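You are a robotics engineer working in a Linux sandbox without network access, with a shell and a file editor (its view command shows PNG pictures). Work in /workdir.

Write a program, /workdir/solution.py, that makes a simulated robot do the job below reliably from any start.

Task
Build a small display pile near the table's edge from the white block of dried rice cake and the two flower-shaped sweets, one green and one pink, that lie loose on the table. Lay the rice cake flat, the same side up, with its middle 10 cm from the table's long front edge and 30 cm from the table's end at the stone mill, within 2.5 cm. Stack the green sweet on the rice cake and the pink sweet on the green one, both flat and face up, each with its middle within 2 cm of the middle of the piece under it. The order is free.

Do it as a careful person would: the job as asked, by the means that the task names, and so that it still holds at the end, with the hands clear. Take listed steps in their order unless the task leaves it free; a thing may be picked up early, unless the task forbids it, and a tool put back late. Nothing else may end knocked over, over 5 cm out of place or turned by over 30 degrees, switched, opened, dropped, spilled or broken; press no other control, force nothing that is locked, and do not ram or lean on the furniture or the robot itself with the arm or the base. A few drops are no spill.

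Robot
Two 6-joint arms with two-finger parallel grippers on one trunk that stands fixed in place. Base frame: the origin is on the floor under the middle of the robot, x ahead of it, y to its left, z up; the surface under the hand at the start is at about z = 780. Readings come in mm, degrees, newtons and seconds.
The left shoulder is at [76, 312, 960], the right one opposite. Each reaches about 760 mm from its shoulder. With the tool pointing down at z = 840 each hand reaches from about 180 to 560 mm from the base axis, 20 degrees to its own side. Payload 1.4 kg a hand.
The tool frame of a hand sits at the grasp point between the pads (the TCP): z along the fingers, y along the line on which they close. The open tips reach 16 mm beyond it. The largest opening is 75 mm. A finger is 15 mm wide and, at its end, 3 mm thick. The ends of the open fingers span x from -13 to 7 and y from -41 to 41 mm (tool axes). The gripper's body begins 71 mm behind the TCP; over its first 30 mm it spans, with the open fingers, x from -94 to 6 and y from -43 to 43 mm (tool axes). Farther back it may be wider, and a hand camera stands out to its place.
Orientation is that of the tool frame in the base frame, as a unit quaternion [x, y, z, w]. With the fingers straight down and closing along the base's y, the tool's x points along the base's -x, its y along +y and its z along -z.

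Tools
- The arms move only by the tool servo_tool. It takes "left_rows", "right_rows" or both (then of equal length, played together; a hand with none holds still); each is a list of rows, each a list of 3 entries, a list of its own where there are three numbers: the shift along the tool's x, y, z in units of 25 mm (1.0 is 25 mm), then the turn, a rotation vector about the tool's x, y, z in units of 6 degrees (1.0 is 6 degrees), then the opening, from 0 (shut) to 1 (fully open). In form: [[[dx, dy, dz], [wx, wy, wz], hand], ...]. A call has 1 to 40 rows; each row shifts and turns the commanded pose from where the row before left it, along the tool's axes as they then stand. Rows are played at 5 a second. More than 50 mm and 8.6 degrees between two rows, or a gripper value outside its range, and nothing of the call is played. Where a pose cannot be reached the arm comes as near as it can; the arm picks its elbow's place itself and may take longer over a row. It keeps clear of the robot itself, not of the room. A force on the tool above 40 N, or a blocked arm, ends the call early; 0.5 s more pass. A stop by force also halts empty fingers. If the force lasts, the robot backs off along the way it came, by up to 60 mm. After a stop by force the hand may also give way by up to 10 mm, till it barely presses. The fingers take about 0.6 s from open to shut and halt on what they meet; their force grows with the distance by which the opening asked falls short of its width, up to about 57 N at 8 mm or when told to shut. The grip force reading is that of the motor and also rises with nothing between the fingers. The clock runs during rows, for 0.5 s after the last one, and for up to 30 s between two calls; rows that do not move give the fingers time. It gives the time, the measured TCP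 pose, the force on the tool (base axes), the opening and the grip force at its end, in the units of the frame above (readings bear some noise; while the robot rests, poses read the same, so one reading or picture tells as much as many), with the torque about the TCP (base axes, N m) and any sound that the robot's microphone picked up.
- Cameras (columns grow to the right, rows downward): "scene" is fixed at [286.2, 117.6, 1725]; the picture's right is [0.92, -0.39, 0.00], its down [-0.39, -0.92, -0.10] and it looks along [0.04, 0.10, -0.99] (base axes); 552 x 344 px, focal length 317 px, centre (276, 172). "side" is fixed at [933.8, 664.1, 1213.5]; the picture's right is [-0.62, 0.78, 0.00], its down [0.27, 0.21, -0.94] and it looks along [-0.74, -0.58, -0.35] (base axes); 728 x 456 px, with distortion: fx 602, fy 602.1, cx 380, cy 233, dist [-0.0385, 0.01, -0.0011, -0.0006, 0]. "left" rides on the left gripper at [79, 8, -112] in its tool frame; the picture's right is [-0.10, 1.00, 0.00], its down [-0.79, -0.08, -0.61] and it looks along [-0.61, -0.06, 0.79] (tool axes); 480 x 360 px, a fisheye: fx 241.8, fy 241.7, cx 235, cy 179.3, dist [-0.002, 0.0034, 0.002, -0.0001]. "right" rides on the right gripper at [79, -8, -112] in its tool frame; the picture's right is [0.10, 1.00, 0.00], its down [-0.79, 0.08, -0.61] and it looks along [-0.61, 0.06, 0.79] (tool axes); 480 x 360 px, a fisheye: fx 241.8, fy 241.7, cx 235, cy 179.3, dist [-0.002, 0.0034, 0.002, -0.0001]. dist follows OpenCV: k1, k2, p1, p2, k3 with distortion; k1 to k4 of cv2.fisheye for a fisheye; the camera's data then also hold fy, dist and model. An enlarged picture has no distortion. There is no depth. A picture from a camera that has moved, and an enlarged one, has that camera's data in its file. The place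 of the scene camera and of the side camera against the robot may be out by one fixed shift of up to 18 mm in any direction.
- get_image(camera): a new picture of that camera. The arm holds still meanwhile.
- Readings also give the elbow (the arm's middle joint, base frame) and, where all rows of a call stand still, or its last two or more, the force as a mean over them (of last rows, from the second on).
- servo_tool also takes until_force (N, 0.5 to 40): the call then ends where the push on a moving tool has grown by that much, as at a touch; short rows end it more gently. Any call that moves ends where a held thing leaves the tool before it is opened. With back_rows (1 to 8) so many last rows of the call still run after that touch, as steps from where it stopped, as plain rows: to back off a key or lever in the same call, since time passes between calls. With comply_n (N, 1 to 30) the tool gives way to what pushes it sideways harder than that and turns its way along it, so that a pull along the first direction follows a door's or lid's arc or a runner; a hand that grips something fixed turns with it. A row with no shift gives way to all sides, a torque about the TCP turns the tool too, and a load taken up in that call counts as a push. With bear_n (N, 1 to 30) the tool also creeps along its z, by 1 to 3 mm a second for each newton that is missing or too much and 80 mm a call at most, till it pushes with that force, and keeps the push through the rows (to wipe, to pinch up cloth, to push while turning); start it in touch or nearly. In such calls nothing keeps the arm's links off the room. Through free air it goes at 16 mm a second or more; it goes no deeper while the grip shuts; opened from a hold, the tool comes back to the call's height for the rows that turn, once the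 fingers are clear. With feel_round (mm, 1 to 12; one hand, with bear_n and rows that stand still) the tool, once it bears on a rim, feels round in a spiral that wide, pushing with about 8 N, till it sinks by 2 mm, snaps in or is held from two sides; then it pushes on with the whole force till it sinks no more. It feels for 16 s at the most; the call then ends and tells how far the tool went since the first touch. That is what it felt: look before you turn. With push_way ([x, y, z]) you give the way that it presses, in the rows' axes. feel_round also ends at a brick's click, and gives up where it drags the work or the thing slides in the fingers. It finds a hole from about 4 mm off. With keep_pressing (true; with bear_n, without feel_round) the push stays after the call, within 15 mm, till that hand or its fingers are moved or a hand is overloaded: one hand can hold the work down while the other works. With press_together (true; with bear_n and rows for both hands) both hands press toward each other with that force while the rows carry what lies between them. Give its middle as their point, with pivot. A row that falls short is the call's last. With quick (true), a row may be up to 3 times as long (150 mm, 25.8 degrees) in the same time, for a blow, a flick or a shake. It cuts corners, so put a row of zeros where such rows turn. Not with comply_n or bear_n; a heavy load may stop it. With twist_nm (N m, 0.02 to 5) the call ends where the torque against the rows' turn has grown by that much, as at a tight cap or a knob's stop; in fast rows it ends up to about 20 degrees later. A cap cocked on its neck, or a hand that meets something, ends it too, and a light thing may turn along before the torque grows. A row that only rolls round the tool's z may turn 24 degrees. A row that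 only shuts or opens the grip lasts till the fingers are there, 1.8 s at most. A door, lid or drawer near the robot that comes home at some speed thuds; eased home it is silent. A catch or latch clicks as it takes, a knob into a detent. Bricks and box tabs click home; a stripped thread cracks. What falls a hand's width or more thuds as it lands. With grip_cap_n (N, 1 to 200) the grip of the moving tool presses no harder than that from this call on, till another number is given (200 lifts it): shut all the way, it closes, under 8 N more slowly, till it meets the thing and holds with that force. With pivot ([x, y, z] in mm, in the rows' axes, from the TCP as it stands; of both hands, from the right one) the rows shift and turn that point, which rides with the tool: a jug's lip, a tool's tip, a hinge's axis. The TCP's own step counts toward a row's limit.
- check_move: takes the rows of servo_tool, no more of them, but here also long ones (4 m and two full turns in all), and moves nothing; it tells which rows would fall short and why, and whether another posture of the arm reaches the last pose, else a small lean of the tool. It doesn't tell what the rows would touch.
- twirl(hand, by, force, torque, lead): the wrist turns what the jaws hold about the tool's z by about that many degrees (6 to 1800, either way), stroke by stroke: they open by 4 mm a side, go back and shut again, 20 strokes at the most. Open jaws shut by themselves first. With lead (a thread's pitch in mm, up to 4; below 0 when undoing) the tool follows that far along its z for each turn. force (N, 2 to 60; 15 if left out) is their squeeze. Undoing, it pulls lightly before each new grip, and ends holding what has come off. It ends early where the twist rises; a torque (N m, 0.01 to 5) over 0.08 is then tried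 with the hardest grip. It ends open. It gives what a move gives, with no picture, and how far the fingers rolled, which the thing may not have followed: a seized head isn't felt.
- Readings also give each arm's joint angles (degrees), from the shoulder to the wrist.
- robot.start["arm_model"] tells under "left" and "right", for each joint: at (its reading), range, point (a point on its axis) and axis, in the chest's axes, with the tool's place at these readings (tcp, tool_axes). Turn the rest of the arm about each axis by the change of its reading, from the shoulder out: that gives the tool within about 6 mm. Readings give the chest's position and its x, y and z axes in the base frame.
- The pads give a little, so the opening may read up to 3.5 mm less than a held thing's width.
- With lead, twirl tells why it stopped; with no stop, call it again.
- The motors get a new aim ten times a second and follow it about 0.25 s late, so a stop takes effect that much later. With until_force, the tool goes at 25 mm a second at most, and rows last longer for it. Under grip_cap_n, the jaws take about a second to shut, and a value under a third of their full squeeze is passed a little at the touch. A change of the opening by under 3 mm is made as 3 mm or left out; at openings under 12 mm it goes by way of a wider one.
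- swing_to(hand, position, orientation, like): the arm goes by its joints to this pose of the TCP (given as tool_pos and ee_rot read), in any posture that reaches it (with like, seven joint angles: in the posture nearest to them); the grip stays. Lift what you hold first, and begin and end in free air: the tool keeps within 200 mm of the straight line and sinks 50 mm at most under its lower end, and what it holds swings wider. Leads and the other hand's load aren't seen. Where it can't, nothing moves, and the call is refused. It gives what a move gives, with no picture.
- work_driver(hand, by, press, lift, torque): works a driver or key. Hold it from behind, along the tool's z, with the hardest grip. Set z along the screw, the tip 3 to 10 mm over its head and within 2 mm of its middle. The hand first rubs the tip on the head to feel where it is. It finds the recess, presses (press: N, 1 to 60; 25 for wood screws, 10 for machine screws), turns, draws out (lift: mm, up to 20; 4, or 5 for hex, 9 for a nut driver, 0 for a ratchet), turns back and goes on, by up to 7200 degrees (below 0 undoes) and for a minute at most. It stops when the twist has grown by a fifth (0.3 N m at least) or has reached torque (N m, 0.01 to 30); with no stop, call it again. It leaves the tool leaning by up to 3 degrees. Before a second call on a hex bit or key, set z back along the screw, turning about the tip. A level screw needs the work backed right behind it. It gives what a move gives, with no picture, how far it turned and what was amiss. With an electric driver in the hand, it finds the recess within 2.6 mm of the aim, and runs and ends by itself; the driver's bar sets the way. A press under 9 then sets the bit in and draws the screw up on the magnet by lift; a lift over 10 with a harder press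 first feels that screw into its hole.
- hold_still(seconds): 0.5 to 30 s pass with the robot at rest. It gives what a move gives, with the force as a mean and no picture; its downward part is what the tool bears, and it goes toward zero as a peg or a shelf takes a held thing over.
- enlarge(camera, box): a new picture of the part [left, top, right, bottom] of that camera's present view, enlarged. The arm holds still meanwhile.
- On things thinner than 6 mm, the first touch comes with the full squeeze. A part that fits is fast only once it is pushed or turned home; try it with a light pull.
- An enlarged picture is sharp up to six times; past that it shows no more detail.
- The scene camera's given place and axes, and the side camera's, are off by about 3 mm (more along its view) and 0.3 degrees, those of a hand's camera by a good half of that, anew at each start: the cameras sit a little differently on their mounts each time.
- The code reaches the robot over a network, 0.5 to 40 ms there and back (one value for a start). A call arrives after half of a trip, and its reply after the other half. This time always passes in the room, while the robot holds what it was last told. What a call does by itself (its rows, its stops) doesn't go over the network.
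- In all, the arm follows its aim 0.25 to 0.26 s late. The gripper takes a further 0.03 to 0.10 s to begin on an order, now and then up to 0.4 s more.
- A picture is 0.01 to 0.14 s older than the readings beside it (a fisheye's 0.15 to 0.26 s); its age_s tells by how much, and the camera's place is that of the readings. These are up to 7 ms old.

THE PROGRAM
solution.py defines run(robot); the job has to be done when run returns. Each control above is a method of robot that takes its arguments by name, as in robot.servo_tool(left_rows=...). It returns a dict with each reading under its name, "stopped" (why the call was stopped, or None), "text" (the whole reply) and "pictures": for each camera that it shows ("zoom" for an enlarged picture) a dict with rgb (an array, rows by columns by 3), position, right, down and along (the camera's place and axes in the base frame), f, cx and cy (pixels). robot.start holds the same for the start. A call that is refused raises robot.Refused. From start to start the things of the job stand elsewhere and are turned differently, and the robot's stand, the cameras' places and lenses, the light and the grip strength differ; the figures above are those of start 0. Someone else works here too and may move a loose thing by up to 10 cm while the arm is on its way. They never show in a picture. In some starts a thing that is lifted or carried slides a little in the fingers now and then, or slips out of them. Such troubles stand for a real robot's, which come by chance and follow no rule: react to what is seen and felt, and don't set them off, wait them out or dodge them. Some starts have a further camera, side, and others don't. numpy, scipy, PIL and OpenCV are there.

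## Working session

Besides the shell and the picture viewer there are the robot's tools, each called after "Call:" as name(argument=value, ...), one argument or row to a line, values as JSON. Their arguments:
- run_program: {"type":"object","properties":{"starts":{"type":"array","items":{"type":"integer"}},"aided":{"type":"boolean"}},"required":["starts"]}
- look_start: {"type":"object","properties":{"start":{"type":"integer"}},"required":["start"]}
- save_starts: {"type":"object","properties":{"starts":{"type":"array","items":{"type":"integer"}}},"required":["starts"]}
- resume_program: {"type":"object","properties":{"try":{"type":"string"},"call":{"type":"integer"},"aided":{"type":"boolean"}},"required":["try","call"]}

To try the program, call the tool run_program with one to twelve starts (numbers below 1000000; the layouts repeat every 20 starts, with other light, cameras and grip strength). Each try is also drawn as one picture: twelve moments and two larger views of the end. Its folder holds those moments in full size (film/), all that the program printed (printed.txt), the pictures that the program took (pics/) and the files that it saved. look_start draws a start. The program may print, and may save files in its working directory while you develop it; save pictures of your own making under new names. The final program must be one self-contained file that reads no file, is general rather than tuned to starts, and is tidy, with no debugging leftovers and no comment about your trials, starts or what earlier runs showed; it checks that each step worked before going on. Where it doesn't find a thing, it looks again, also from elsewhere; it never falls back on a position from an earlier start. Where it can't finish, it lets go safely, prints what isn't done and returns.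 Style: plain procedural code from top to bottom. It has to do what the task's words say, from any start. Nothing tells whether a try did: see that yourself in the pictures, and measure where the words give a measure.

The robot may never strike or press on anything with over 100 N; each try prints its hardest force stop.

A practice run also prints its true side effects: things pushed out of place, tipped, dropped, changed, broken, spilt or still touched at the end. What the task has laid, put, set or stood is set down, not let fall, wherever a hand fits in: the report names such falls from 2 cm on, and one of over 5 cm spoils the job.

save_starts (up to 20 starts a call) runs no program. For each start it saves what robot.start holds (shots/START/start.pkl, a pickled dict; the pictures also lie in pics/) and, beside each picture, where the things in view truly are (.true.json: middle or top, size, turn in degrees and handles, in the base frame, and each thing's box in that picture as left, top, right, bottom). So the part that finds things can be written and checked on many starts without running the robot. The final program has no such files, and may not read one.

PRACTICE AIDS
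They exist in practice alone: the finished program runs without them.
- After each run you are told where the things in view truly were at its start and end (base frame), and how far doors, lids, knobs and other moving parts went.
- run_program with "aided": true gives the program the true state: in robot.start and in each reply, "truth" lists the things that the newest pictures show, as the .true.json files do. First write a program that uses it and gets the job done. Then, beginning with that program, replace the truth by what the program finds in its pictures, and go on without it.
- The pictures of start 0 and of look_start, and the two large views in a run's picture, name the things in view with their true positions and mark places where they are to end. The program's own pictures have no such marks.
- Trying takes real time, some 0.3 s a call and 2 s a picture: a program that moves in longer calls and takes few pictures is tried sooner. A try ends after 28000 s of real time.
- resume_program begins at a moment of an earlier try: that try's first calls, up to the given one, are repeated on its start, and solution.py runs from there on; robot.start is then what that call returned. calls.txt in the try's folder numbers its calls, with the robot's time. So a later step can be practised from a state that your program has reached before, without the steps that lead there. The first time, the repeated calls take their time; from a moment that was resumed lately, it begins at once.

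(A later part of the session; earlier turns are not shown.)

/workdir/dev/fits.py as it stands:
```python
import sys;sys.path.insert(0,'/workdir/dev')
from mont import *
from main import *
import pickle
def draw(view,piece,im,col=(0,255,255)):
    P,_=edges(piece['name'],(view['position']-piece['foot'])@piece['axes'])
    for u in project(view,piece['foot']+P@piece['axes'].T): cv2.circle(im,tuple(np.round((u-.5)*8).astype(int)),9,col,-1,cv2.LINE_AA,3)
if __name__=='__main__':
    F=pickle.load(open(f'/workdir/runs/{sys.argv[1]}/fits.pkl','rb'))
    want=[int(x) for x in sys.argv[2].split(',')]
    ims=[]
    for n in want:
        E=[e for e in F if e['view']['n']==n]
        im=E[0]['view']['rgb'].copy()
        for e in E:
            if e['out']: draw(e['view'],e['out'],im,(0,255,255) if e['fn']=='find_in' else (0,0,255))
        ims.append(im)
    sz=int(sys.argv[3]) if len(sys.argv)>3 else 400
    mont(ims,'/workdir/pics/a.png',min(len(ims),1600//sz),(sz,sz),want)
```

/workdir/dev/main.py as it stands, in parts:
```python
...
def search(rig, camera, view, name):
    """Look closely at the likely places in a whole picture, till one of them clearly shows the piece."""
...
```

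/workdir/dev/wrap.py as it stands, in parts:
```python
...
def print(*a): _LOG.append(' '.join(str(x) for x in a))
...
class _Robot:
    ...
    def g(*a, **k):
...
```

```bash
cd /workdir && ls runs | tail -8; ls runs/020_start7 | head; cat dev/show.py; python dev/show.py 020_start7 0 110 | cut -c1-220
```

```text
019_start61
019_start63
020_start12
020_start4
020_start436
020_start61
020_start63
020_start7
calls.txt
dbg.txt
film
film.png
fits.pkl
pics
printed.txt
solution.py
import sys,re
t=open(f'/workdir/runs/{sys.argv[1]}/dbg.txt').read().split('\n')
a=int(sys.argv[2]) if len(sys.argv)>2 else 0; b=int(sys.argv[3]) if len(sys.argv)>3 else 9999
n=0;last=None
for l in t:
    m=re.match(r'#(\d+)',l)
    if m: n=int(m.group(1))
    if not a<=n<=b: continue
    if ' enlarge ' in l or ' get_image ' in l:
        cam=re.search(r"camera': '(\w)",l).group(1)
        tr=re.findall(r"\('(\w)[^']*', array\(\[([^\]]*)\]\), (-?\d+)\)",l)
        s=' '.join(f"{x}({re.sub(r'[ .]','',p)};{y})" for x,p,y in tr)
        l=f"#{n} pic {cam} "+(s if s!=last else '');last=s
    print(re.sub(r' +',' ',l).replace(', ',',')[:170])
#1 t2.2 l rows8 [ 279.2 519.6 1001.5] F[-2.8,-3.7,-2.4] w75.0 g0.1 j[-45,18,0,78,83,90,0] 
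#2 t4.9 r rows11 [ 280.6 -516.7 1001.1] F[-2.1,3.2,-1.6] w75.0 g0.1 j[-44,18,0,79,83,90,0] 
#3 pic s d(422,169,787;-13) p(483,-12,786;142) p(460,49,786;-28)
#4 pic s 
 > find_in cake [408.6 177.7 780. ] up[ 0. -0.] yaw167 s0.82 c0.05 d0
#5 pic s 
 > find_in pink [445.9 58.2 780. ] up[ 0. -0.] yaw44 s0.96 c0.02 d1
#6 pic s 
 > find_in green [471. -4.1 780. ] up[ 0. -0.] yaw-2 s0.94 c0.07 d1
 > find_goal [ 355.9 -113. 780. ]
 > next_step [cake,[ 355.9 -113. 780. ],None]
#7 check_move {'left_rows': [[[3.501766924613597,-5.628863685459539,1.459707685045574],[1.0740287522529377,-1.6455221021917223,5.263994097992905],1.0],[[0.341704071189559
 > plan_carry {'yaw': -12.8,'tilt': 22.0,'place_tilt': 22.0,'approach': 22.0,'cost': 1.4,'hand': 'left','place_yaw': -54.4,'lift': 36.4}
#8 t10.1 l rows11 [355.3 193.5 929. ] F[-1.3,1.3,1.4] w60.3 g0.1 j[19,-1,0,118,41,89,0] 
#9 t11.7 l rows3 [374.4 187.5 871.9] F[0.3,0.7,2.0] w60.1 g0.1 j[20,8,0,122,28,93,7] 
#10 pic l 
 > find_in cake [425.2 166.9 781.7] up[-1.7 -1.1] yaw164 s0.84 c0.02 d0
#11 t14.6 l rows6 [404.5 173.2 837.1] F[-2.2,0.8,-0.3] w62.9 g0.0 j[21,18,0,118,22,94,5] 
#12 pic l 
 > find_in cake [427.1 165.9 781.1] up[-1.2 -1.3] yaw164 s0.82 c0.03 d0
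#13 t16.6 l rows4 [424. 166.2 818.3] F[-4.6,1.6,0.1] w62.9 g0.1 j[21,24,0,114,19,93,4] 
#14 pic l 
 > find_in cake [427.9 165.6 780.6] up[-1.2 -1.3] yaw164 s0.82 c0.04 d0
#15 t18.8 l rows5 [426.7 165.3 804.2] F[-1.3,0.9,1.4] w60.1 g0.1 j[21,26,0,115,16,93,4] 
#16 pic l 
 > find_in cake [426.5 165.9 780.1] up[-1. -1.3] yaw164 s0.77 c0.03 d0
#17 t20.6 l rows3 [422.9 166.3 799.4] F[-1.3,0.7,1.0] w60.1 g0.0 j[21,27,0,116,15,93,4] 
#18 pic l 
 > find_in cake [426.4 165.6 780. ] up[-0.7 -1.3] yaw164 s0.77 c0.04 d0
 > reach_round cake [426.4 165.6 780. ] up[-0.7 -1.3] yaw164 s0.77 c0.04 d0
#19 t24.6 l rows6 [422.6 166.5 799.1] F[-0.1,-0.7,0.9] w30.8 g23.2 j[21,27,0,116,15,93,4] 
#20 t26.3 l rows3 [415.1 169.3 826.1] F[1.4,-0.7,-0.4] w28.4 g6.0 j[21,23,0,114,22,93,4] 
#21 t27.2 l rows2 [415.4 169.4 834.4] F[-0.6,0.4,-2.2] w28.6 g6.6 j[21,22,0,113,24,93,4] 
#22 t30.9 l rows16 [ 374.7 -122.5 847.9] F[-6.9,10.3,-1.7] w28.6 g7.1 j[54,50,0,65,42,91,-4] 
#23 pic l d(376,-116,830;-54) p(483,-12,786;142) p(460,49,786;-28)
 > held_piece cake [ 383.4 -134.8 821.2] up[-6. 4.4] yaw123 s0.74 c0.24 d0
#24 t32.3 l rows4 [ 365.1 -114.2 829.8] F[-5.3,7.5,0.1] w28.6 g6.5 j[54,54,0,59,49,90,-4] 
 > bring_over [[ 372.5 -123.8 781.7],[-0. -0. 1.],19.85773738303809]
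#25 t33.6 l rows4 [ 365.7 -114.1 829. ] F[-1.2,1.9,0.4] w28.6 g7.3 j[54,54,0,59,49,90,-4] 
#26 t34.9 l rows4 [ 365.1 -114.2 827.6] F[-2.5,3.6,0.9] w28.6 g7.1 j[54,55,0,59,49,90,-4] 
#27 t36.2 l rows4 [ 366.2 -115.5 827.3] F[0.2,0.4,1.0] w28.6 g7.3 j[54,55,0,59,49,90,-4] 
#28 t37.5 l rows4 [ 365.6 -114.9 825. ] F[1.5,-1.5,0.5] w28.6 g6.8 j[54,55,0,59,48,90,-4] 
#29 t38.8 l rows4 [ 365.5 -114.3 822.7] F[0.7,0.0,1.1] w28.6 g7.0 j[54,55,0,60,48,90,-4] 
#30 t40.1 l rows4 [ 365.5 -114.9 821.3] F[-0.6,-0.7,2.0] w28.6 g6.9 j[54,55,0,60,47,90,-4] 
#31 t41.5 l rows4 [ 365.5 -114.8 820.2] F[0.2,0.4,0.8] w28.6 g6.6 j[54,55,0,60,47,90,-4] 
#32 t42.8 l rows4 [ 365.1 -114.1 816.3] F[0.3,-1.2,1.1] w28.6 g6.8 j[54,55,0,61,46,90,-4] 
#33 t44.1 l rows4 [ 365.3 -114.2 815.9] F[0.4,0.2,1.7] w28.6 g6.8 j[54,55,0,61,46,90,-4] 
#34 t45.4 l rows4 [ 364.9 -114.4 813.7] F[0.2,0.9,0.7] w28.6 g6.5 j[54,55,0,61,46,90,-4] 
#35 t46.7 l rows4 [ 365.3 -113.8 811.6] F[0.1,0.9,1.0] w28.6 g6.6 j[54,55,0,61,46,90,-4] 
#36 t48.0 l rows4 [ 365.7 -114.3 810. ] F[-0.9,0.6,0.5] w28.6 g6.3 j[54,56,0,61,45,90,-4] 
#37 t49.3 l rows4 [ 366.2 -114.7 807.6] F[-0.1,0.8,1.7] w28.6 g7.0 j[54,56,0,61,45,90,-4] 
#38 t50.6 l rows4 [ 366.3 -114.4 806.5] F[2.3,-2.3,2.6] w28.6 g7.0 j[54,56,0,62,45,90,-4] 
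#39 t52.0 l rows4 [ 365.9 -114.5 805.2] F[0.8,-1.2,2.9] w28.6 g7.2 j[54,56,0,62,44,90,-4] 
#40 t53.3 l rows4 [ 365.8 -114.8 805.1] F[1.3,-0.2,3.1] w28.6 g5.9 j[54,56,0,62,44,90,-4] 
#41 t54.6 l rows4 [ 365.6 -115. 805.4] F[1.3,0.5,3.7] w28.6 g6.4 j[54,56,0,62,44,90,-4] 
 > lower True
#42 t56.5 l rows6 [ 365.9 -115.6 803.2] F[-0.5,0.8,3.0] w61.6 g0.0 j[54,56,0,62,44,90,-4] 
 > carry True
#43 t57.8 l rows4 [ 363.5 -109.7 832.3] F[-0.8,1.5,-2.5] w61.6 g0.0 j[54,55,0,57,52,90,-4] 
#44 t58.9 l rows3 [ 365.1 -110.6 858.3] F[0.5,0.3,-2.6] w61.6 g0.0 j[54,54,0,52,57,90,-4] 
#45 t60.2 l rows4 [350.3 -93. 944.4] F[-0.4,0.3,-2.4] w61.6 g0.1 j[54,48,0,44,72,90,0] 
#46 t64.0 l rows16 [274.9 519.6 997.4] F[-5.4,-5.4,-4.1] w74.6 g0.1 j[-46,18,0,80,82,89,-1] 
#47 pic s d(366,-107,787;-54) p(483,-12,786;142) p(460,49,786;-28)
#48 pic s 
 > find_in cake [353.3 -99.1 780. ] up[-0. 0.] yaw126 s0.51 c0.11 d0
#49 pic s 
 > find_in None
#50 pic s 
 > find_in cake [240.1 131.3 780. ] up[ 0.1 -0. ] yaw90 s0.54 c0.02 d0
#51 pic s 
 > find_in pink [445.9 58.2 780. ] up[ 0. -0.] yaw44 s0.95 c0.02 d1
#52 pic s 
 > find_in green [471. -4.1 780. ] up[ 0. -0.] yaw-2 s0.93 c0.07 d1
 > next_step [cake,[ 355.9 -113. 780. ],None]
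#53 check_move {'right_rows': [[[6.333838753950849,5.229281990172131,0.9351312068915036],[-0.8526501367610209,-0.5336172594175143,-6.2044195709708525],1.0],[[1.9647593266
#54 check_move {'right_rows': [[[6.233720377745808,4.987577800430479,0.9431525948787732],[-1.2326203400720857,-0.7877185212137401,-6.154724142230131],1.0],[[2.11625061724
#55 check_move {'left_rows': [[[6.015210999486288,-3.7784537230468276,1.5707886763797243],[1.2994952401763782,-1.3890296532127477,7.26483318015432],1.0],[[2.0330392503076
#56 check_move {'left_rows': [[[6.002553508069402,-4.170862583571073,1.5703354399661362],[0.8513682731873772,-0.9265242276398785,7.311757961314858],1.0],[[1.6266327030851
#57 check_move {'right_rows': [[[9.161225096610627,7.024175391151823,1.4324022278655075],[-2.497546848729628,-1.6155265884098486,-9.113911629005623],1.0],[[0.084715185360
#58 check_move {'right_rows': [[[6.4677118441705215,5.5524125408922025,0.927451927645267],[-0.3081238380183326,-0.16965190300050628,-6.24436391150634],1.0],[[1.7822621956
#59 check_move {'left_rows': [[[6.031158850536385,-3.283551745734442,1.5738600258014193],[1.8107025274667634,-1.916480127609477,7.186667035133438],1.0],[[2.53146630851260
#60 check_move {'right_rows': [[[8.941145040638702,6.492775164327149,1.4541677554328143],[-3.1422644808862685,-2.0470758188335987,-8.960398718240693],1.0],[[0.72616669893
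#61 check_move {'right_rows': [[[6.333838753950849,5.229281990172131,0.9351312068915036],[-0.8526501367610209,-0.5336172594175143,-6.2044195709708525],1.0],[[1.9647593266
 > plan_carry {'yaw': 0.0,'tilt': 15.0,'place_tilt': 15.0,'approach': 15.0,'cost': 12.5,'hand': 'right','place_yaw': 16.1,'lift': 23.7}
#62 t70.8 r rows18 [220.4 91.4 933.3] F[-3.4,-5.6,-2.1] w75.0 g0.0 j[68,29,0,78,58,90,0] 
#63 t73.5 r rows11 [216.3 133.4 872.4] F[-2.0,-6.2,-1.1] w75.0 g0.1 j[70,44,0,68,63,104,69] 
#64 pic r 
 > find_in cake [212.4 84.1 790.5] up[ 2.4 -0.1] yaw90 s0.54 c0.08 d0
 > reach_round None
 > carry False
#65 t77.1 r rows11 [211.2 109. 946.5] F[3.0,7.5,0.6] w75.0 g0.0 j[70,35,0,65,67,91,0] 
#66 t81.2 r rows18 [ 284.1 -514.2 997.6] F[-4.7,4.3,-3.6] w75.0 g0.0 j[-44,19,0,79,83,89,-1] 
#67 pic s 
#68 pic s 
 > find_in cake [353.3 -99.1 780. ] up[-0. 0.] yaw126 s0.51 c0.11 d0
#69 pic s 
 > find_in None
#70 pic s 
 > find_in cake [240.1 131.3 780. ] up[ 0.1 -0. ] yaw90 s0.53 c0.02 d0
#71 pic s 
 > find_in None
#72 pic s 
 > find_in None
#73 pic s 
 > find_in None
#74 pic s 
 > find_in pink [445.9 58.2 780. ] up[ 0. -0.] yaw44 s0.95 c0.02 d1
#75 pic s 
 > find_in green [471. -4.1 780. ] up[ 0. -0.] yaw-2 s0.94 c0.07 d1
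 > next_step [cake,[ 355.9 -113. 780. ],None]
#76 check_move {'right_rows': [[[9.11639719137192,7.592039557814923,1.6818145377672227],[-1.6708237780421662,-1.149979834975339,-9.13639224478284],1.0],[[-0.5739086770384
#77 check_move {'right_rows': [[[6.171491137125811,5.30568032576398,1.120513711522337],[-0.7383493829157187,-0.5086718807440925,-6.134165451345544],1.0],[[1.8530388238759
#78 check_move {'left_rows': [[[6.040849888269605,-3.7707977201203935,1.5642107677677715],[1.307032775478874,-1.3694267724967395,7.262669935873812],1.0],[[2.0556582074458
#79 check_move {'left_rows': [[[6.028202538346074,-4.163207121215099,1.5644051965654324],[0.8590417001566214,-0.9068952990717233,7.310383087456422],1.0],[[1.6489138293122
#80 check_move {'right_rows': [[[8.938772652778239,7.129841880951029,1.6856309600573056],[-2.312335028524744,-1.5906735167793302,-9.029836844644134],1.0],[[-0.00145865434
#81 check_move {'right_rows': [[[6.296987392753582,5.632238977345189,1.1226268429033588],[-0.20059421892932303,-0.13924116225071695,-6.165407426702296],1.0],[[1.663766073
#82 check_move {'left_rows': [[[6.056794186894618,-3.2758912334030104,1.5664653263739063],[1.818010764605292,-1.8969230450598575,7.18361194782914],1.0],[[2.55426746309242
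#83 check_move {'left_rows': [[[6.040849888269605,-3.7707977201203935,1.5642107677677715],[1.307032775478874,-1.3694267724967395,7.262669935873812],1.0],[[2.0556582074458
#84 check_move {'right_rows': [[[8.732305833132104,6.592594640656479,1.6912900657557213],[-2.9505268075502866,-2.0290786417612265,-8.88851953912461],1.0],[[0.642545866368
#85 check_move {'left_rows': [[[6.028202538346074,-4.163207121215099,1.5644051965654324],[0.8590417001566214,-0.9068952990717233,7.310383087456422],1.0],[[1.6489138293122
 > plan_carry {'yaw': 0.0,'tilt': 15.0,'place_tilt': 15.0,'approach': 15.0,'cost': 13.3,'hand': 'left','place_yaw': -54.4,'lift': 23.7}
#86 t88.2 l rows14 [211.6 159.7 926.1] F[-0.5,0.8,0.8] w74.6 g0.1 j[42,-18,0,131,52,90,0] 
#87 t90.3 l rows8 [215.6 130.5 872.3] F[1.8,-0.6,3.0] w74.6 g0.1 j[47,-7,0,135,41,101,46] 
#88 pic l 
 > find_in cake [210.1 95.1 790.7] up[1.7 2.3] yaw85 s0.59 c0.10 d0
 > reach_round None
 > carry False
#89 t93.3 l rows8 [202.5 151.3 950.7] F[-0.1,-0.1,-1.9] w74.6 g0.0 j[47,-18,0,126,58,90,0] 
#90 t96.8 l rows15 [ 278.9 514.3 1000.7] F[-5.7,-5.4,-3.4] w74.6 g0.0 j[-45,17,0,80,82,89,0] 
#91 pic s 
#92 pic s 
 > find_in cake [353.3 -99.1 780. ] up[-0. 0.] yaw126 s0.51 c0.11 d0
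#93 pic s 
 > find_in None
#94 pic s 
 > find_in cake [240.1 131.3 780. ] up[ 0.1 -0. ] yaw90 s0.52 c0.02 d0
#95 pic s 
 > find_in None
#96 pic s 
 > find_in None
#97 pic s 
 > find_in None
#98 pic s 
 > find_in pink [445.9 58.2 780. ] up[ 0. -0.] yaw44 s0.96 c0.02 d1
#99 pic s 
 > find_in green [471. -4.1 780. ] up[ 0. -0.] yaw-2 s0.94 c0.07 d1
 > next_step [cake,[ 355.9 -113. 780. ],None]
#100 check_move {'right_rows': [[[9.127947267763405,7.597047067608416,1.6650642864078842],[-1.6801558860997365,-1.156144962911989,-9.135265497305163],1.0],[[-0.5704717323
#101 check_move {'right_rows': [[[6.179200009298495,5.309013223378322,1.1088233980940574],[-0.7445808783825053,-0.5127986395111834,-6.133709600548101],1.0],[[1.8575344140
#102 check_move {'left_rows': [[[5.984277161598979,-3.7144477763206356,1.5182306957098404],[1.3810735771254157,-1.394848173294174,7.20961770029684],1.0],[[2.0923471152143
#103 check_move {'right_rows': [[[8.950307903863603,7.134864326543652,1.6698710049591796],[-2.321636354115548,-1.5968015649539904,-9.028201180041423],1.0],[[0.00195666141
#104 check_move {'right_rows': [[[6.304710322818477,5.63557025024869,1.1102368424913953],[-0.2068276681555008,-0.14338387843335107,-6.1653716165548715],1.0],[[1.668426625
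#105 check_move {'left_rows': [[[5.968348652315714,-4.106703403968741,1.5130406571207229],[0.9359375138316888,-0.9310000263464381,7.261679946115348],1.0],[[1.684340158807
#106 check_move {'left_rows': [[[6.00437918622384,-3.219770277627643,1.5272758701647948],[1.8885855842841048,-1.9238416168459522,7.125745352999039],1.0],[[2.5919909266354
#107 check_move {'right_rows': [[[8.743824762817177,6.597636717479592,1.6766812045979815],[-2.9597825635613546,-2.035160299400857,-8.886371416133413],1.0],[[0.64602903181
#108 check_move {'left_rows': [[[5.984277161598979,-3.7144477763206356,1.5182306957098404],[1.3810735771254157,-1.394848173294174,7.20961770029684],1.0],[[2.0923471152143
#109 check_move {'right_rows': [[[9.127947267763405,7.597047067608416,1.6650642864078842],[-1.6801558860997365,-1.156144962911989,-9.135265497305163],1.0],[[-0.5704717323
 > plan_carry {'yaw': 0.1,'tilt': 22.0,'place_tilt': 22.0,'approach': 22.0,'cost': 15.3,'hand': 'right','place_yaw': 16.1,'lift': 23.7}
 > free_spot [370.9 0. 780. ]
#110 check_move {'right_rows': [[[9.127947267763405,7.597047067608416,1.6650642864078842],[-1.6801558860997365,-1.156144962911989,-9.135265497305163],1.0],[[-0.5704717323
```

```bash
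cd /workdir && cat dev/wrap.py; cat dev/p_edge.py; cat dev/build.sh
```

```text
# ---- development logging ----
import pickle as _pk, traceback as _tb
_STACK = []; _LOG = []; _PICS = []; _run = run; _print = print
np.set_printoptions(suppress=True, precision=1, linewidth=200)
def print(*a): _LOG.append(' '.join(str(x) for x in a))
def _short(x):
    if isinstance(x, dict):
        if 'foot' in x and 'name' in x:
            return f"{x['name']} {x['foot']} up{np.degrees(x['axes'][:2,2])} yaw{heading(x['axes'][:,0]):.0f} s{x.get('support',0):.2f} c{x.get('off_colour',0):.2f} d{int(x.get('dotted',0))}"
        if 'cost' in x: return str({k: (round(float(v),1) if k != 'hand' else v) for k, v in x.items()})
        return '{..}'
    if isinstance(x, (list, tuple)): return '[' + ', '.join(_short(y) for y in x) + ']'
    return str(x)
def _truth(r):
    return [(t['name'][:6], np.array(t['centre']), round(t.get('yaw', 0))) for t in r.get('truth', []) if 'cake' in t['name'] or 'sweet' in t['name']]
class _Robot:
    def __init__(s, r): s.r = r; s.start = r.start; s.Refused = r.Refused; s.n = 0; s.truth = None
    def __getattr__(s, k):
        def f(**a):
            out = getattr(s.r, k)(**a); s.n += 1
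            if k == 'servo_tool':
                h = 'left' if 'left_rows' in a else 'right'
                print(f"#{s.n} t{out['time']} {h[0]} rows{len(a[h+'_rows'])} {np.array(out[h+'_tool_pos'])} F{out[h+'_wrist_force']} w{out[h+'_gripper_width']} g{out[h+'_grip_force']} j{np.round(out[h+'_joint angles']).astype(int).tolist()}", out['stopped'] or '', [l for l in out['text'].split('\n') if 'sound' in l or 'heard' in l or 'short' in l] or '')
            else:
                print(f'#{s.n} {k}', a, _truth(out) or ''); s.truth = out.get('truth')
                for p in out.get('pictures', {}).values(): p['n'] = s.n
            return out
        return f
def _logged(name):
    fn = globals()[name]
    def g(*a, **k):
        _STACK.append(name); out = fn(*a, **k); _STACK.pop()
        if _STACK[-1:] == ['fits_at_any_slant']: return out
        keep = out
        if name == 'fits_at_any_slant': out = best_fit(out)
        print('  >', name, _short(out))
        if name in ('find_in', 'held_piece', 'fits_at_any_slant'):
            v = a[0] if name != 'held_piece' else a[2]
            _PICS.append(dict(fn=name, view={q: w for q, w in v.items() if q != 'tint'}, args=a[1:] if name != 'held_piece' else a[3:], out=out))
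        return keep
    globals()[name] = g
for _n in ('find_in', 'held_piece', 'plan_carry', 'find_goal', 'end_by_hand', 'reach_round', 'bring_over', 'carry', 'free_spot', 'search_by_hand', 'next_step', 'well_seated', 'lower', 'ease_off', 'inspect', 'fits_at_any_slant', 'turn_over'):
    if _n in globals(): _logged(_n)
def run(robot):
    try: _run(_Robot(robot))
    except Exception: print(_tb.format_exc()); _print('CRASH', _tb.format_exc()[-400:])
    open('dbg.txt', 'w').write('\n'.join(_LOG)); _pk.dump(_PICS, open('fits.pkl', 'wb'))
    _print(len(_LOG), 'lines;', _LOG[-1][:150])


_bring = bring_over
_todo = {'green', 'pink'}
def bring_over(rig, plan, grip, width, seat, below):
    out = _bring(rig, plan, grip, width, seat, below)
    if out and below and grip['name'] in _todo:
        _todo.discard(grip['name'])
        cake = _last['cake']; hand = plan['hand']
        k = int(rig['robot'].start['right_tool_pos'][0] * 10) % 4
        way = cake['axes'][:, 1] * (24 if below == 'cake' else 17) * (1 if k % 2 else -1) if k < 2 else cake['axes'][:, 0] * (34 if below == 'cake' else 18) * (1 if k % 2 else -1)
        pinch, axes = tool_pose(rig, hand)
        move(rig, hand, pinch + way + UP * 12, axes, 0)
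        set_fingers(rig, hand, 55)
        return None
    return out
_survey = survey
_last = {}
def survey(rig):
    view, pieces = _survey(rig); _last.update(pieces)
    return view, pieces
#!/bin/bash
cd /workdir; cat dev/main.py $1 dev/wrap.py > solution.py; python -m py_compile solution.py && wc -l dev/main.py
```

```bash
cd /workdir && cat dev/fits2.py; python dev/fits2.py 420 020_start7:4,10,18,23,48,50; grep -n -i "brok\|dent" runs/020_start7/*.txt | head
```

```text
import sys;sys.path.insert(0,'/workdir/dev')
from fits import *
ims=[];lab=[]
for spec in sys.argv[2:]:
    run,ns=spec.split(':')
    F=pickle.load(open(f'/workdir/runs/{run}/fits.pkl','rb'))
    for n in map(int,ns.split(',')):
        E=[e for e in F if e['view']['n']==n]
        im=E[0]['view']['rgb'].copy()
        for e in E:
            if e['out']: draw(e['view'],e['out'],im,(0,0,255) if e['fn']=='held_piece' else (0,255,255))
        ims.append(im);lab.append(run.split('start')[1]+':'+str(n))
sz=int(sys.argv[1])
mont(ims,'/workdir/pics/a.png',min(len(ims),1600//sz),(sz,sz),lab)
```

View /workdir/pics/a.png

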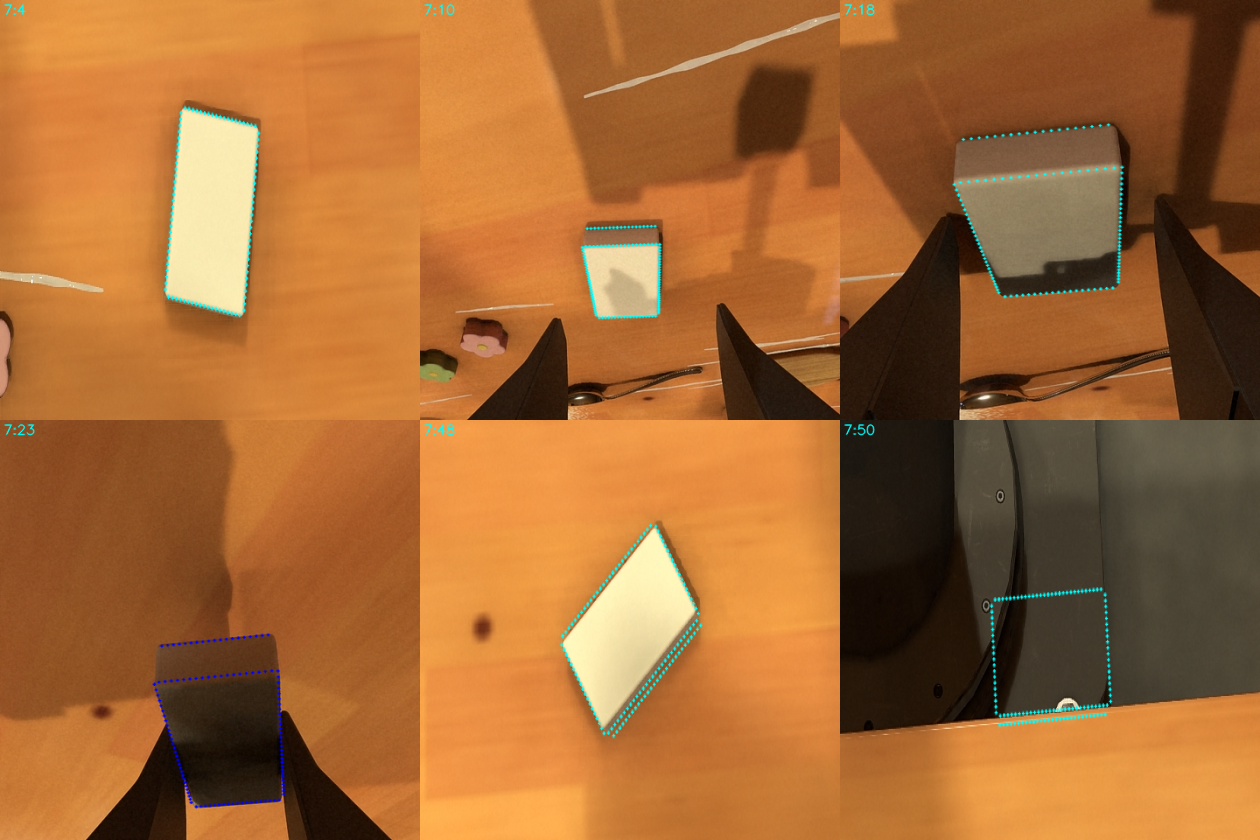

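```bash
cd /workdir && cat runs/020_start7/printed.txt | cut -c1-600; grep -n "^19\b\|^18\b\|^20\b" runs/020_start7/calls.txt | cut -c1-400; python - <<'E'
import re,glob
for f in sorted(glob.glob('runs/0*/dbg.txt')):
    L=open(f).read().split('\n'); out=[]
    for i,l in enumerate(L):
        if l.startswith('  > reach_round cake'):
            m=[re.search(r't([\d.]+).*? w([\d.]+) g([\d.]+)',x) for x in L[i-6:i+5] if x.startswith('#') and ' rows' in x]
            a=[re.search(r't([\d.]+).*? w([\d.]+) g([\d.]+)',x) for x in L[i+1:i+4] if x.startswith('#') and ' rows' in x]
            b=[re.search(r't([\d.]+).*? w([\d.]+) g([\d.]+)',x) for x in L[i-6:i] if x.startswith('#') and ' rows' in x]
            if a and b: out.append(f"[{b[-1].group(2)} dt{float(a[0].group(1))-float(b[-1].group(1)):.1f} "+' '.join(f"w{x.group(2)}g{x.group(3)}" for x in a[:2])+']')
    if out: print(f.split('/')[1],*out[:3])
E
```

```text
1286 lines; The pile isn't finished: the pieces didn't stay where they were put
18:18 20.6 s enlarge
19:19 24.6 s servo_tool
20:20 26.3 s servo_tool
005_start20 [61.9 dt1.7 w61.9g0.0 w61.9g0.2]
005_start21 [62.0 dt1.6 w62.0g0.1 w62.0g0.1]
005_start22 [61.9 dt1.5 w61.9g0.2 w61.9g0.1]
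005_start23 [62.0 dt1.5 w62.0g0.0 w62.0g0.0]
005_start24 [62.0 dt1.6 w62.0g0.1 w62.0g0.0]
005_start26 [62.1 dt1.5 w61.9g0.1 w61.9g0.0]
005_start27 [61.9 dt1.5 w61.9g0.0 w61.9g0.0]
005_start29 [62.1 dt1.6 w62.1g0.1 w61.8g0.0]
006_start0 [62.0 dt4.1 w33.5g4.3 w33.5g4.1] [62.0 dt3.5 w33.9g3.9 w33.9g4.2]
006_start10 [62.0 dt3.6 w33.8g3.5 w33.8g3.7] [61.6 dt3.6 w34.4g3.6 w34.4g3.3] [61.7 dt3.6 w33.8g4.1 w33.8g4.3]
006_start12 [61.9 dt3.4 w36.0g2.2 w36.0g2.2] [61.9 dt3.6 w35.8g2.9 w35.8g2.0]
006_start14 [75.0 dt3.0 w53.9g2.1 w53.9g2.0]
006_start2 [61.9 dt3.4 w35.7g2.1 w35.7g1.6] [61.9 dt3.7 w35.7g2.1 w35.7g2.2]
006_start3 [62.0 dt3.6 w34.0g3.9 w34.0g3.4]
006_start5 [62.1 dt3.6 w33.9g3.9 w33.9g3.4] [62.1 dt3.5 w35.7g2.0 w35.7g2.3]
006_start8 [62.0 dt3.3 w35.5g2.4 w35.5g2.1] [62.0 dt3.7 w35.8g2.7 w35.5g2.3]
007_start10 [62.0 dt3.4 w35.8g2.2 w35.8g2.3]
007_start11 [61.7 dt3.6 w35.4g2.3 w35.4g3.0]
007_start12 [61.9 dt3.5 w34.1g3.8 w34.1g4.1] [60.0 dt3.2 w33.4g4.9 w33.4g5.1]
007_start17 [62.1 dt3.5 w35.8g1.8 w35.8g2.2]
007_start4 [61.9 dt3.4 w35.8g2.0 w35.8g2.8]
007_start6 [62.1 dt3.5 w34.8g2.8 w34.8g3.2]
007_start7 [62.0 dt3.5 w33.9g4.1 w33.9g3.3]
007_start9 [62.0 dt3.6 w34.0g4.1 w34.0g4.1]
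008_start33 [62.0 dt3.5 w34.0g3.9 w34.0g4.0]
008_start36 [61.9 dt3.5 w33.9g4.1 w33.9g4.0] [61.9 dt3.7 w35.8g2.4 w35.8g1.9]
008_start38 [61.9 dt3.5 w34.0g3.8 w34.0g4.4] [61.7 dt6.7 w46.6g2.0 w61.7g0.0] [61.7 dt3.3 w38.3g2.6 w38.3g2.5]
008_start39 [62.1 dt3.6 w34.9g2.9 w34.9g3.1]
008_start41 [62.1 dt3.6 w34.8g3.0 w34.8g2.8]
008_start43 [74.8 dt2.8 w53.5g2.6 w53.5g1.8]
008_start45 [62.1 dt3.6 w34.0g4.3 w33.8g3.8] [62.1 dt3.4 w35.7g1.9 w35.7g2.3]
008_start48 [61.9 dt3.4 w35.7g2.3 w35.7g2.3] [62.6 dt3.5 w35.3g2.5 w35.3g2.1]
008_start55 [61.9 dt3.6 w34.0g3.9 w34.0g4.3]
008_start57 [62.0 dt3.6 w34.0g3.5 w34.0g4.3]
009_start29 [62.1 dt3.7 w35.7g2.6 w35.7g2.4] [62.9 dt3.7 w33.3g4.5 w33.3g5.0]
009_start72 [62.0 dt3.6 w34.1g3.5 w34.1g3.6] [63.1 dt3.8 w33.3g4.6 w33.5g5.6] [63.1 dt3.8 w33.4g4.9 w33.4g4.2]
016_start218 [62.0 dt3.5 w33.2g5.7 w33.2g5.0]
016_start249 [62.0 dt3.3 w36.1g2.1 w36.2g3.2]
016_start436 [62.1 dt3.5 w33.4g4.8 w33.4g4.1] [62.1 dt3.5 w34.0g4.1 w34.0g4.1]
016_start61 [61.9 dt3.5 w33.8g4.2 w33.8g3.4]
016_start62 [13.3 dt1.8 w16.0g7.8 w61.9g0.0] [74.9 dt3.1 w53.8g2.6 w53.8g2.3]
016_start65 [61.9 dt3.7 w35.6g1.9 w35.6g2.3] [61.6 dt3.9 w34.6g7.0 w33.8g4.1]
017_start13 [62.0 dt3.5 w34.1g4.0 w34.1g4.6]
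017_start16 [62.9 dt3.6 w35.6g2.3 w35.6g1.6] [62.1 dt3.5 w35.9g2.0 w35.9g1.9]
017_start18 [63.0 dt3.5 w34.2g3.6 w34.2g3.7]
017_start25 [62.1 dt3.4 w35.6g2.4 w35.6g2.3] [61.8 dt3.6 w34.0g4.3 w34.0g3.7]
017_start256 [63.0 dt3.3 w33.2g4.7 w33.2g4.2] [62.5 dt3.5 w35.2g2.7 w35.2g2.4]
017_start28 [63.0 dt3.3 w33.3g4.6 w33.3g4.8] [63.0 dt3.6 w35.8g2.0 w9.0g0.1] [60.2 dt3.3 w35.8g2.6 w35.8g1.5]
017_start476 [60.0 dt3.5 w36.9g2.2 w19.0g0.0] [61.9 dt3.5 w34.2g3.8 w34.2g3.5] [61.9 dt3.7 w35.3g1.8 w35.3g2.1]
017_start696 [60.1 dt3.7 w35.6g2.7 w35.6g2.4] [62.0 dt3.5 w33.8g3.7 w33.8g4.0]
018_start218 [63.2 dt3.4 w34.8g2.7 w34.8g3.2] [62.0 dt3.7 w35.6g2.2 w35.6g1.6]
018_start249 [63.0 dt3.7 w33.5g4.5 w33.5g4.1]
018_start436 [63.0 dt3.9 w35.9g3.1 w35.6g1.8] [61.9 dt3.6 w34.5g2.9 w34.5g3.5]
018_start61 [63.1 dt3.5 w36.7g2.3 w36.9g3.4]
018_start62 [63.1 dt3.3 w33.2g4.4 w33.2g5.0]
018_start65 [63.0 dt3.3 w33.1g4.5 w33.1g4.9] [63.0 dt3.5 w35.6g2.5 w35.6g2.1]
019_start218 [63.2 dt3.3 w36.0g2.9 w36.0g1.8] [63.2 dt3.6 w35.6g2.1 w35.6g2.0]
019_start249 [63.0 dt3.4 w33.5g4.8 w33.5g4.0]
019_start436 [63.0 dt3.3 w32.9g5.5 w32.9g5.8] [61.9 dt3.3 w34.5g3.2 w34.5g3.1] [61.9 dt3.3 w35.6g2.5 w35.6g2.9]
019_start61 [60.0 dt3.3 w35.3g2.5 w35.3g2.1]
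019_start63 [63.0 dt3.7 w33.4g4.8 w33.4g4.3] [63.0 dt3.7 w35.6g2.0 w35.6g2.7] [60.2 dt3.4 w36.0g2.5 w36.0g2.1]
020_start12 [62.9 dt3.7 w33.4g4.8 w33.4g5.1] [62.9 dt3.6 w35.3g2.4 w35.3g2.7]
020_start4 [63.0 dt3.7 w35.6g2.4 w35.6g1.9]
020_start436 [63.0 dt3.7 w33.4g4.9 w33.4g5.3] [61.9 dt3.3 w34.5g2.9 w34.5g3.3]
020_start61 [63.1 dt3.5 w35.7g2.6 w35.7g2.5] [61.8 dt3.4 w35.9g2.1 w35.9g2.7]
020_start63 [63.0 dt3.7 w35.6g2.4 w35.6g2.3]
020_start7 [60.1 dt4.0 w30.8g23.2 w28.4g6.0]
```

```bash
cd /workdir && python - <<'E'
import re,glob
out=[]
for f in sorted(glob.glob('runs/0*/dbg.txt')):
    if int(f.split('/')[1][:3])<7: continue
    L=open(f).read().split('\n')
    for i,l in enumerate(L):
        if l.startswith('  > reach_round green') or l.startswith('  > reach_round pink'):
            a=[re.search(r't([\d.]+).*? w([\d.]+) g([\d.]+)',x) for x in L[i+1:i+4] if x.startswith('#') and ' rows' in x]
            if len(a)>1: out.append("/".join(f"{x.group(2)},{x.group(3)}" for x in a[:2]))
print('  '.join(out))
E
cat summ.py | head -30; ls runs | head -20
```

```text
31.4,7.0/31.4,6.9  31.6,6.3/31.6,5.8  31.6,7.3/31.6,8.2  31.6,3.9/31.6,3.8  31.7,3.5/31.7,3.2  31.4,6.8/31.4,6.5  31.7,6.7/31.7,7.1  31.4,3.8/31.4,4.0  31.4,7.1/31.4,6.5  31.4,7.4/31.4,7.3  31.4,7.6/31.4,7.4  31.5,7.4/31.5,6.9  31.5,6.7/31.5,6.7  31.5,8.9/31.5,8.6  31.5,7.6/31.5,7.2  29.5,7.0/29.5,7.0  31.5,7.8/31.5,7.5  31.5,7.8/31.5,7.3  31.4,6.3/31.4,6.4  31.6,6.2/31.6,6.3  31.5,6.6/31.5,6.5  31.4,6.6/31.4,6.5  31.6,2.8/31.6,3.3  31.4,4.1/31.4,4.1  31.7,4.7/31.7,4.1  31.5,5.6/31.5,5.4  31.4,6.2/31.4,6.0  31.7,4.8/31.7,5.0  31.6,4.3/31.6,4.7  31.3,7.8/31.3,5.8  31.3,6.8/31.3,6.6  31.5,7.0/31.5,6.0  31.2,7.0/31.2,6.2  31.5,4.8/31.5,4.3  31.5,6.7/31.5,6.7  31.5,6.8/31.5,7.5  31.5,7.1/31.5,6.8  31.6,3.6/31.6,2.8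  31.6,4.2/31.6,4.3  31.4,6.5/31.4,6.8  31.7,5.8/31.7,5.9  31.3,6.6/31.3,6.2  31.3,5.8/31.3,6.1  31.6,4.7/31.6,4.2  31.6,5.7/31.6,6.1  31.3,6.2/31.3,6.3  31.6,7.8/31.6,7.3  31.3,6.2/31.3,6.0  31.3,6.7/31.3,6.7  31.6,6.1/31.6,6.4  31.6,5.8/31.6,5.7  31.3,6.4/31.3,6.1  31.6,6.4/31.6,6.1  31.3,6.2/31.3,6.5  31.6,7.3/31.6,7.5  31.2,6.9/31.2,7.1  31.6,7.9/31.6,7.7  31.2,6.9/31.2,6.5  31.6,7.0/31.6,6.9  31.2,7.1/31.2,6.9  31.2,7.1/31.2,6.3  31.6,7.9/31.6,8.1  31.6,7.1/31.6,7.4  31.2,7.4/31.2,7.9  31.2,7.4/31.2,7.4  31.2,6.4/31.2,7.4  31.6,6.9/31.6,7.1  31.6,7.0/31.6,6.9  31.6,7.2/31.6,7.1  31.6,6.8/31.6,7.1  31.6,6.2/31.6,5.9  31.2,7.0/31.2,6.6  31.6,6.6/31.6,6.8  31.6,4.7/31.6,4.7  31.6,6.6/31.6,6.8  31.2,7.1/31.2,7.2  31.2,6.9/31.2,7.3  31.6,4.0/31.6,3.8  31.6,3.3/31.6,3.7  31.6,4.4/31.6,3.5  31.4,6.6/31.4,6.8  31.4,6.3/31.4,7.1  31.6,6.8/31.6,6.9  31.6,5.6/31.6,4.6  31.6,5.4/31.6,5.0  31.6,3.5/31.6,3.6  31.6,6.6/31.6,6.6  31.6,4.6/31.6,4.4  31.6,6.6/31.6,3.9  31.4,6.5/31.4,7.2  31.6,7.3/31.6,7.2  31.4,6.8/31.4,6.9  31.6,7.6/31.6,7.6  31.6,4.8/31.6,4.4  31.4,6.7/31.4,6.9  31.4,6.8/31.4,6.7  31.6,6.5/31.6,6.6  31.6,4.5/31.6,5.1  31.6,6.2/0.0,0.1  31.9,4.0/31.7,4.4  31.6,6.8/31.6,6.9  31.3,7.0/31.3,6.7  31.6,6.4/31.6,6.4  31.6,6.7/31.6,6.0  31.6,3.3/31.6,3.5  31.5,6.9/31.5,7.0  31.5,3.1/31.5,3.5  31.4,8.0/31.4,7.8  31.3,6.7/31.3,6.6  31.3,6.5/31.3,6.8  31.3,7.5/31.3,7.3  31.5,6.7/31.5,6.8  31.5,6.2/31.5,6.2  31.5,7.1/31.7,3.6  31.6,4.3/31.6,4.7  31.3,5.0/31.3,4.5  31.6,3.8/31.6,3.7  31.4,4.8/31.4,4.9  31.3,6.8/31.3,7.0  31.3,6.7/31.3,6.9  31.5,7.1/31.5,6.9  31.2,7.2/31.2,6.9  31.7,5.2/31.7,5.2  31.4,7.3/31.4,7.4  31.4,8.1/31.4,7.9  31.5,7.2/31.5,6.1  31.5,6.9/31.5,7.1  31.5,7.8/31.5,7.8  31.4,7.5/31.4,7.2  31.3,6.9/31.3,7.3  31.6,4.8/31.6,4.6  31.2,6.2/31.2,6.4  31.6,5.4/31.6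,5.8  31.5,6.1/31.5,5.7  31.5,6.1/31.5,6.1  31.6,3.2/31.6,3.6  31.7,6.2/31.7,6.1  31.7,5.3/31.7,5.5  31.4,7.3/31.4,7.0  31.4,8.1/31.4,8.1  31.4,6.4/31.4,6.3  0.0,10.1/53.4,0.1  0.0,0.0/53.0,0.0  30.2,7.6/30.2,8.0  31.2,6.8/31.2,7.0  31.4,8.2/31.4,7.6  31.2,7.8/31.2,7.8  31.5,4.9/31.5,5.4  31.4,8.1/31.4,7.8  31.4,7.3/31.4,7.0  31.2,6.8/31.2,6.9  31.4,7.2/31.4,7.4  31.4,7.9/31.4,7.6  31.4,7.3/31.4,7.4  30.8,7.6/30.8,7.5  31.5,4.4/31.5,3.8  31.5,5.4/31.5,5.6  31.4,5.0/31.4,5.0  31.2,7.1/31.2,7.2  0.0,10.8/52.8,0.0  0.0,12.5/53.4,0.1  31.4,7.8/31.4,7.2  31.5,7.5/31.5,7.0  31.4,7.2/31.5,4.5  31.5,7.1/31.5,7.8  31.5,5.5/31.5,5.8  31.3,6.6/31.3,7.2  31.3,6.8/31.3,6.6  31.0,6.8/31.0,7.0  31.3,8.1/31.3,7.4  31.3,7.9/31.3,8.2  31.3,7.0/31.3,7.7  31.6,4.0/31.6,3.8  31.2,5.9/31.2,5.8  31.6,7.3/31.6,6.5  31.6,5.3/31.6,5.4  31.2,5.7/31.2,6.0  31.6,6.6/31.6,6.0  31.6,6.5/31.6,6.2  31.4,6.3/31.4,6.1  31.4,6.3/31.4,6.9  31.5,6.4/31.5,6.7  31.5,7.7/31.5,7.5  31.4,6.7/31.4,6.2  31.4,6.7/31.4,5.9  31.5,7.1/31.5,7.6  31.2,7.1/31.4,7.1  31.5,3.2/31.5,3.7  31.5,6.4/31.5,7.2  0.0,45.1/53.4,0.1  0.2,0.0/52.8,0.1  0.0,8.7/52.6,0.1  0.0,45.4/53.0,0.1  31.4,7.7/31.4,7.9  31.5,6.9/31.5,6.7  0.0,16.2/53.0,0.0  6.8,0.1/52.8,0.0  0.0,0.0/53.4,0.1  31.4,8.2/31.4,8.1  31.5,7.0/31.5,7.4  31.4,7.2/31.4,6.9  31.5,7.5/31.5,7.5  31.4,5.9/31.4,6.6  31.4,7.4/31.4,7.5  29.6,5.9/29.6,6.4  31.4,7.4/31.4,6.9  30.8,6.0/30.8,6.1  31.4,6.4/31.4,6.9  31.6,5.6/31.6,5.4  0.0,0.1/53.0,0.1  31.2,7.6/31.2,6.9  31.2,7.0/31.2,6.7  31.4,7.9/31.4,7.1  31.6,6.4/31.6,5.8  31.4,7.5/31.4,7.2  31.4,6.9/31.4,6.7  31.2,7.3/31.2,7.7  31.4,8.1/31.4,7.7  31.2,7.6/31.2,6.6  31.2,6.8/31.2,6.5  31.4,7.6/31.4,8.0  31.1,7.2/31.1,7.5  31.3,7.6/31.3,6.8  31.5,6.0/31.5,6.1  31.5,4.7/31.5,5.0  31.5,8.2/31.5,8.4  31.4,8.3/31.4,8.2  31.5,3.4/31.5,3.8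  31.5,6.3/31.5,6.5  31.5,5.9/31.5,5.1  31.4,7.9/31.4,7.7  31.4,7.3/31.4,7.0  31.7,6.9/31.7,6.3  31.5,6.8/31.5,7.1  31.4,6.6/31.4,6.7  31.6,6.2/31.6,6.1  31.2,6.4/31.2,6.5  31.4,7.0/31.4,6.5  31.4,6.8/31.4,6.1  32.0,6.4/32.0,6.7  31.4,6.5/31.4,6.2
import pickle,json,numpy as np,cv2,sys
for i in range(20):
    s=pickle.load(open(f'shots/{i}/start.pkl','rb'))
    print('---',i,list(s['pictures']),s['left_tool_pos'],s['right_tool_pos'],s['chest position'],s['chest axes'][0])
    p=s['pictures']['scene'];print('  scene',p['position'],p['along'],p['right'],p['f'],p['rgb'].shape,p.get('dist'))
    if 'side' in s['pictures']:
        p=s['pictures']['side'];print('  side',p['position'],p['along'],p['f'],p['rgb'].shape)
    t=json.load(open(f'shots/{i}/pics/000_scene.true.json'))
    for x in t['things']:
        if any(k in x['name'] for k in('rice cake','sweet','strip')): print('  ',x['name'],x.get('centre',x.get('top')),x['size'],x['yaw'],x.get('box'))
    print('  ',[(x['name'],x.get('centre')) for x in t['things'] if not any(k in x['name'] for k in('rice cake','sweet','strip','lid'))])
002_start0
003_start0
003_start1
003_start10
003_start11
003_start12
003_start15
003_start17
003_start19
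003_start2
003_start3
003_start5
003_start8
004_start1
004_start10
004_start5
005_start20
005_start21
005_start22
005_start23
```

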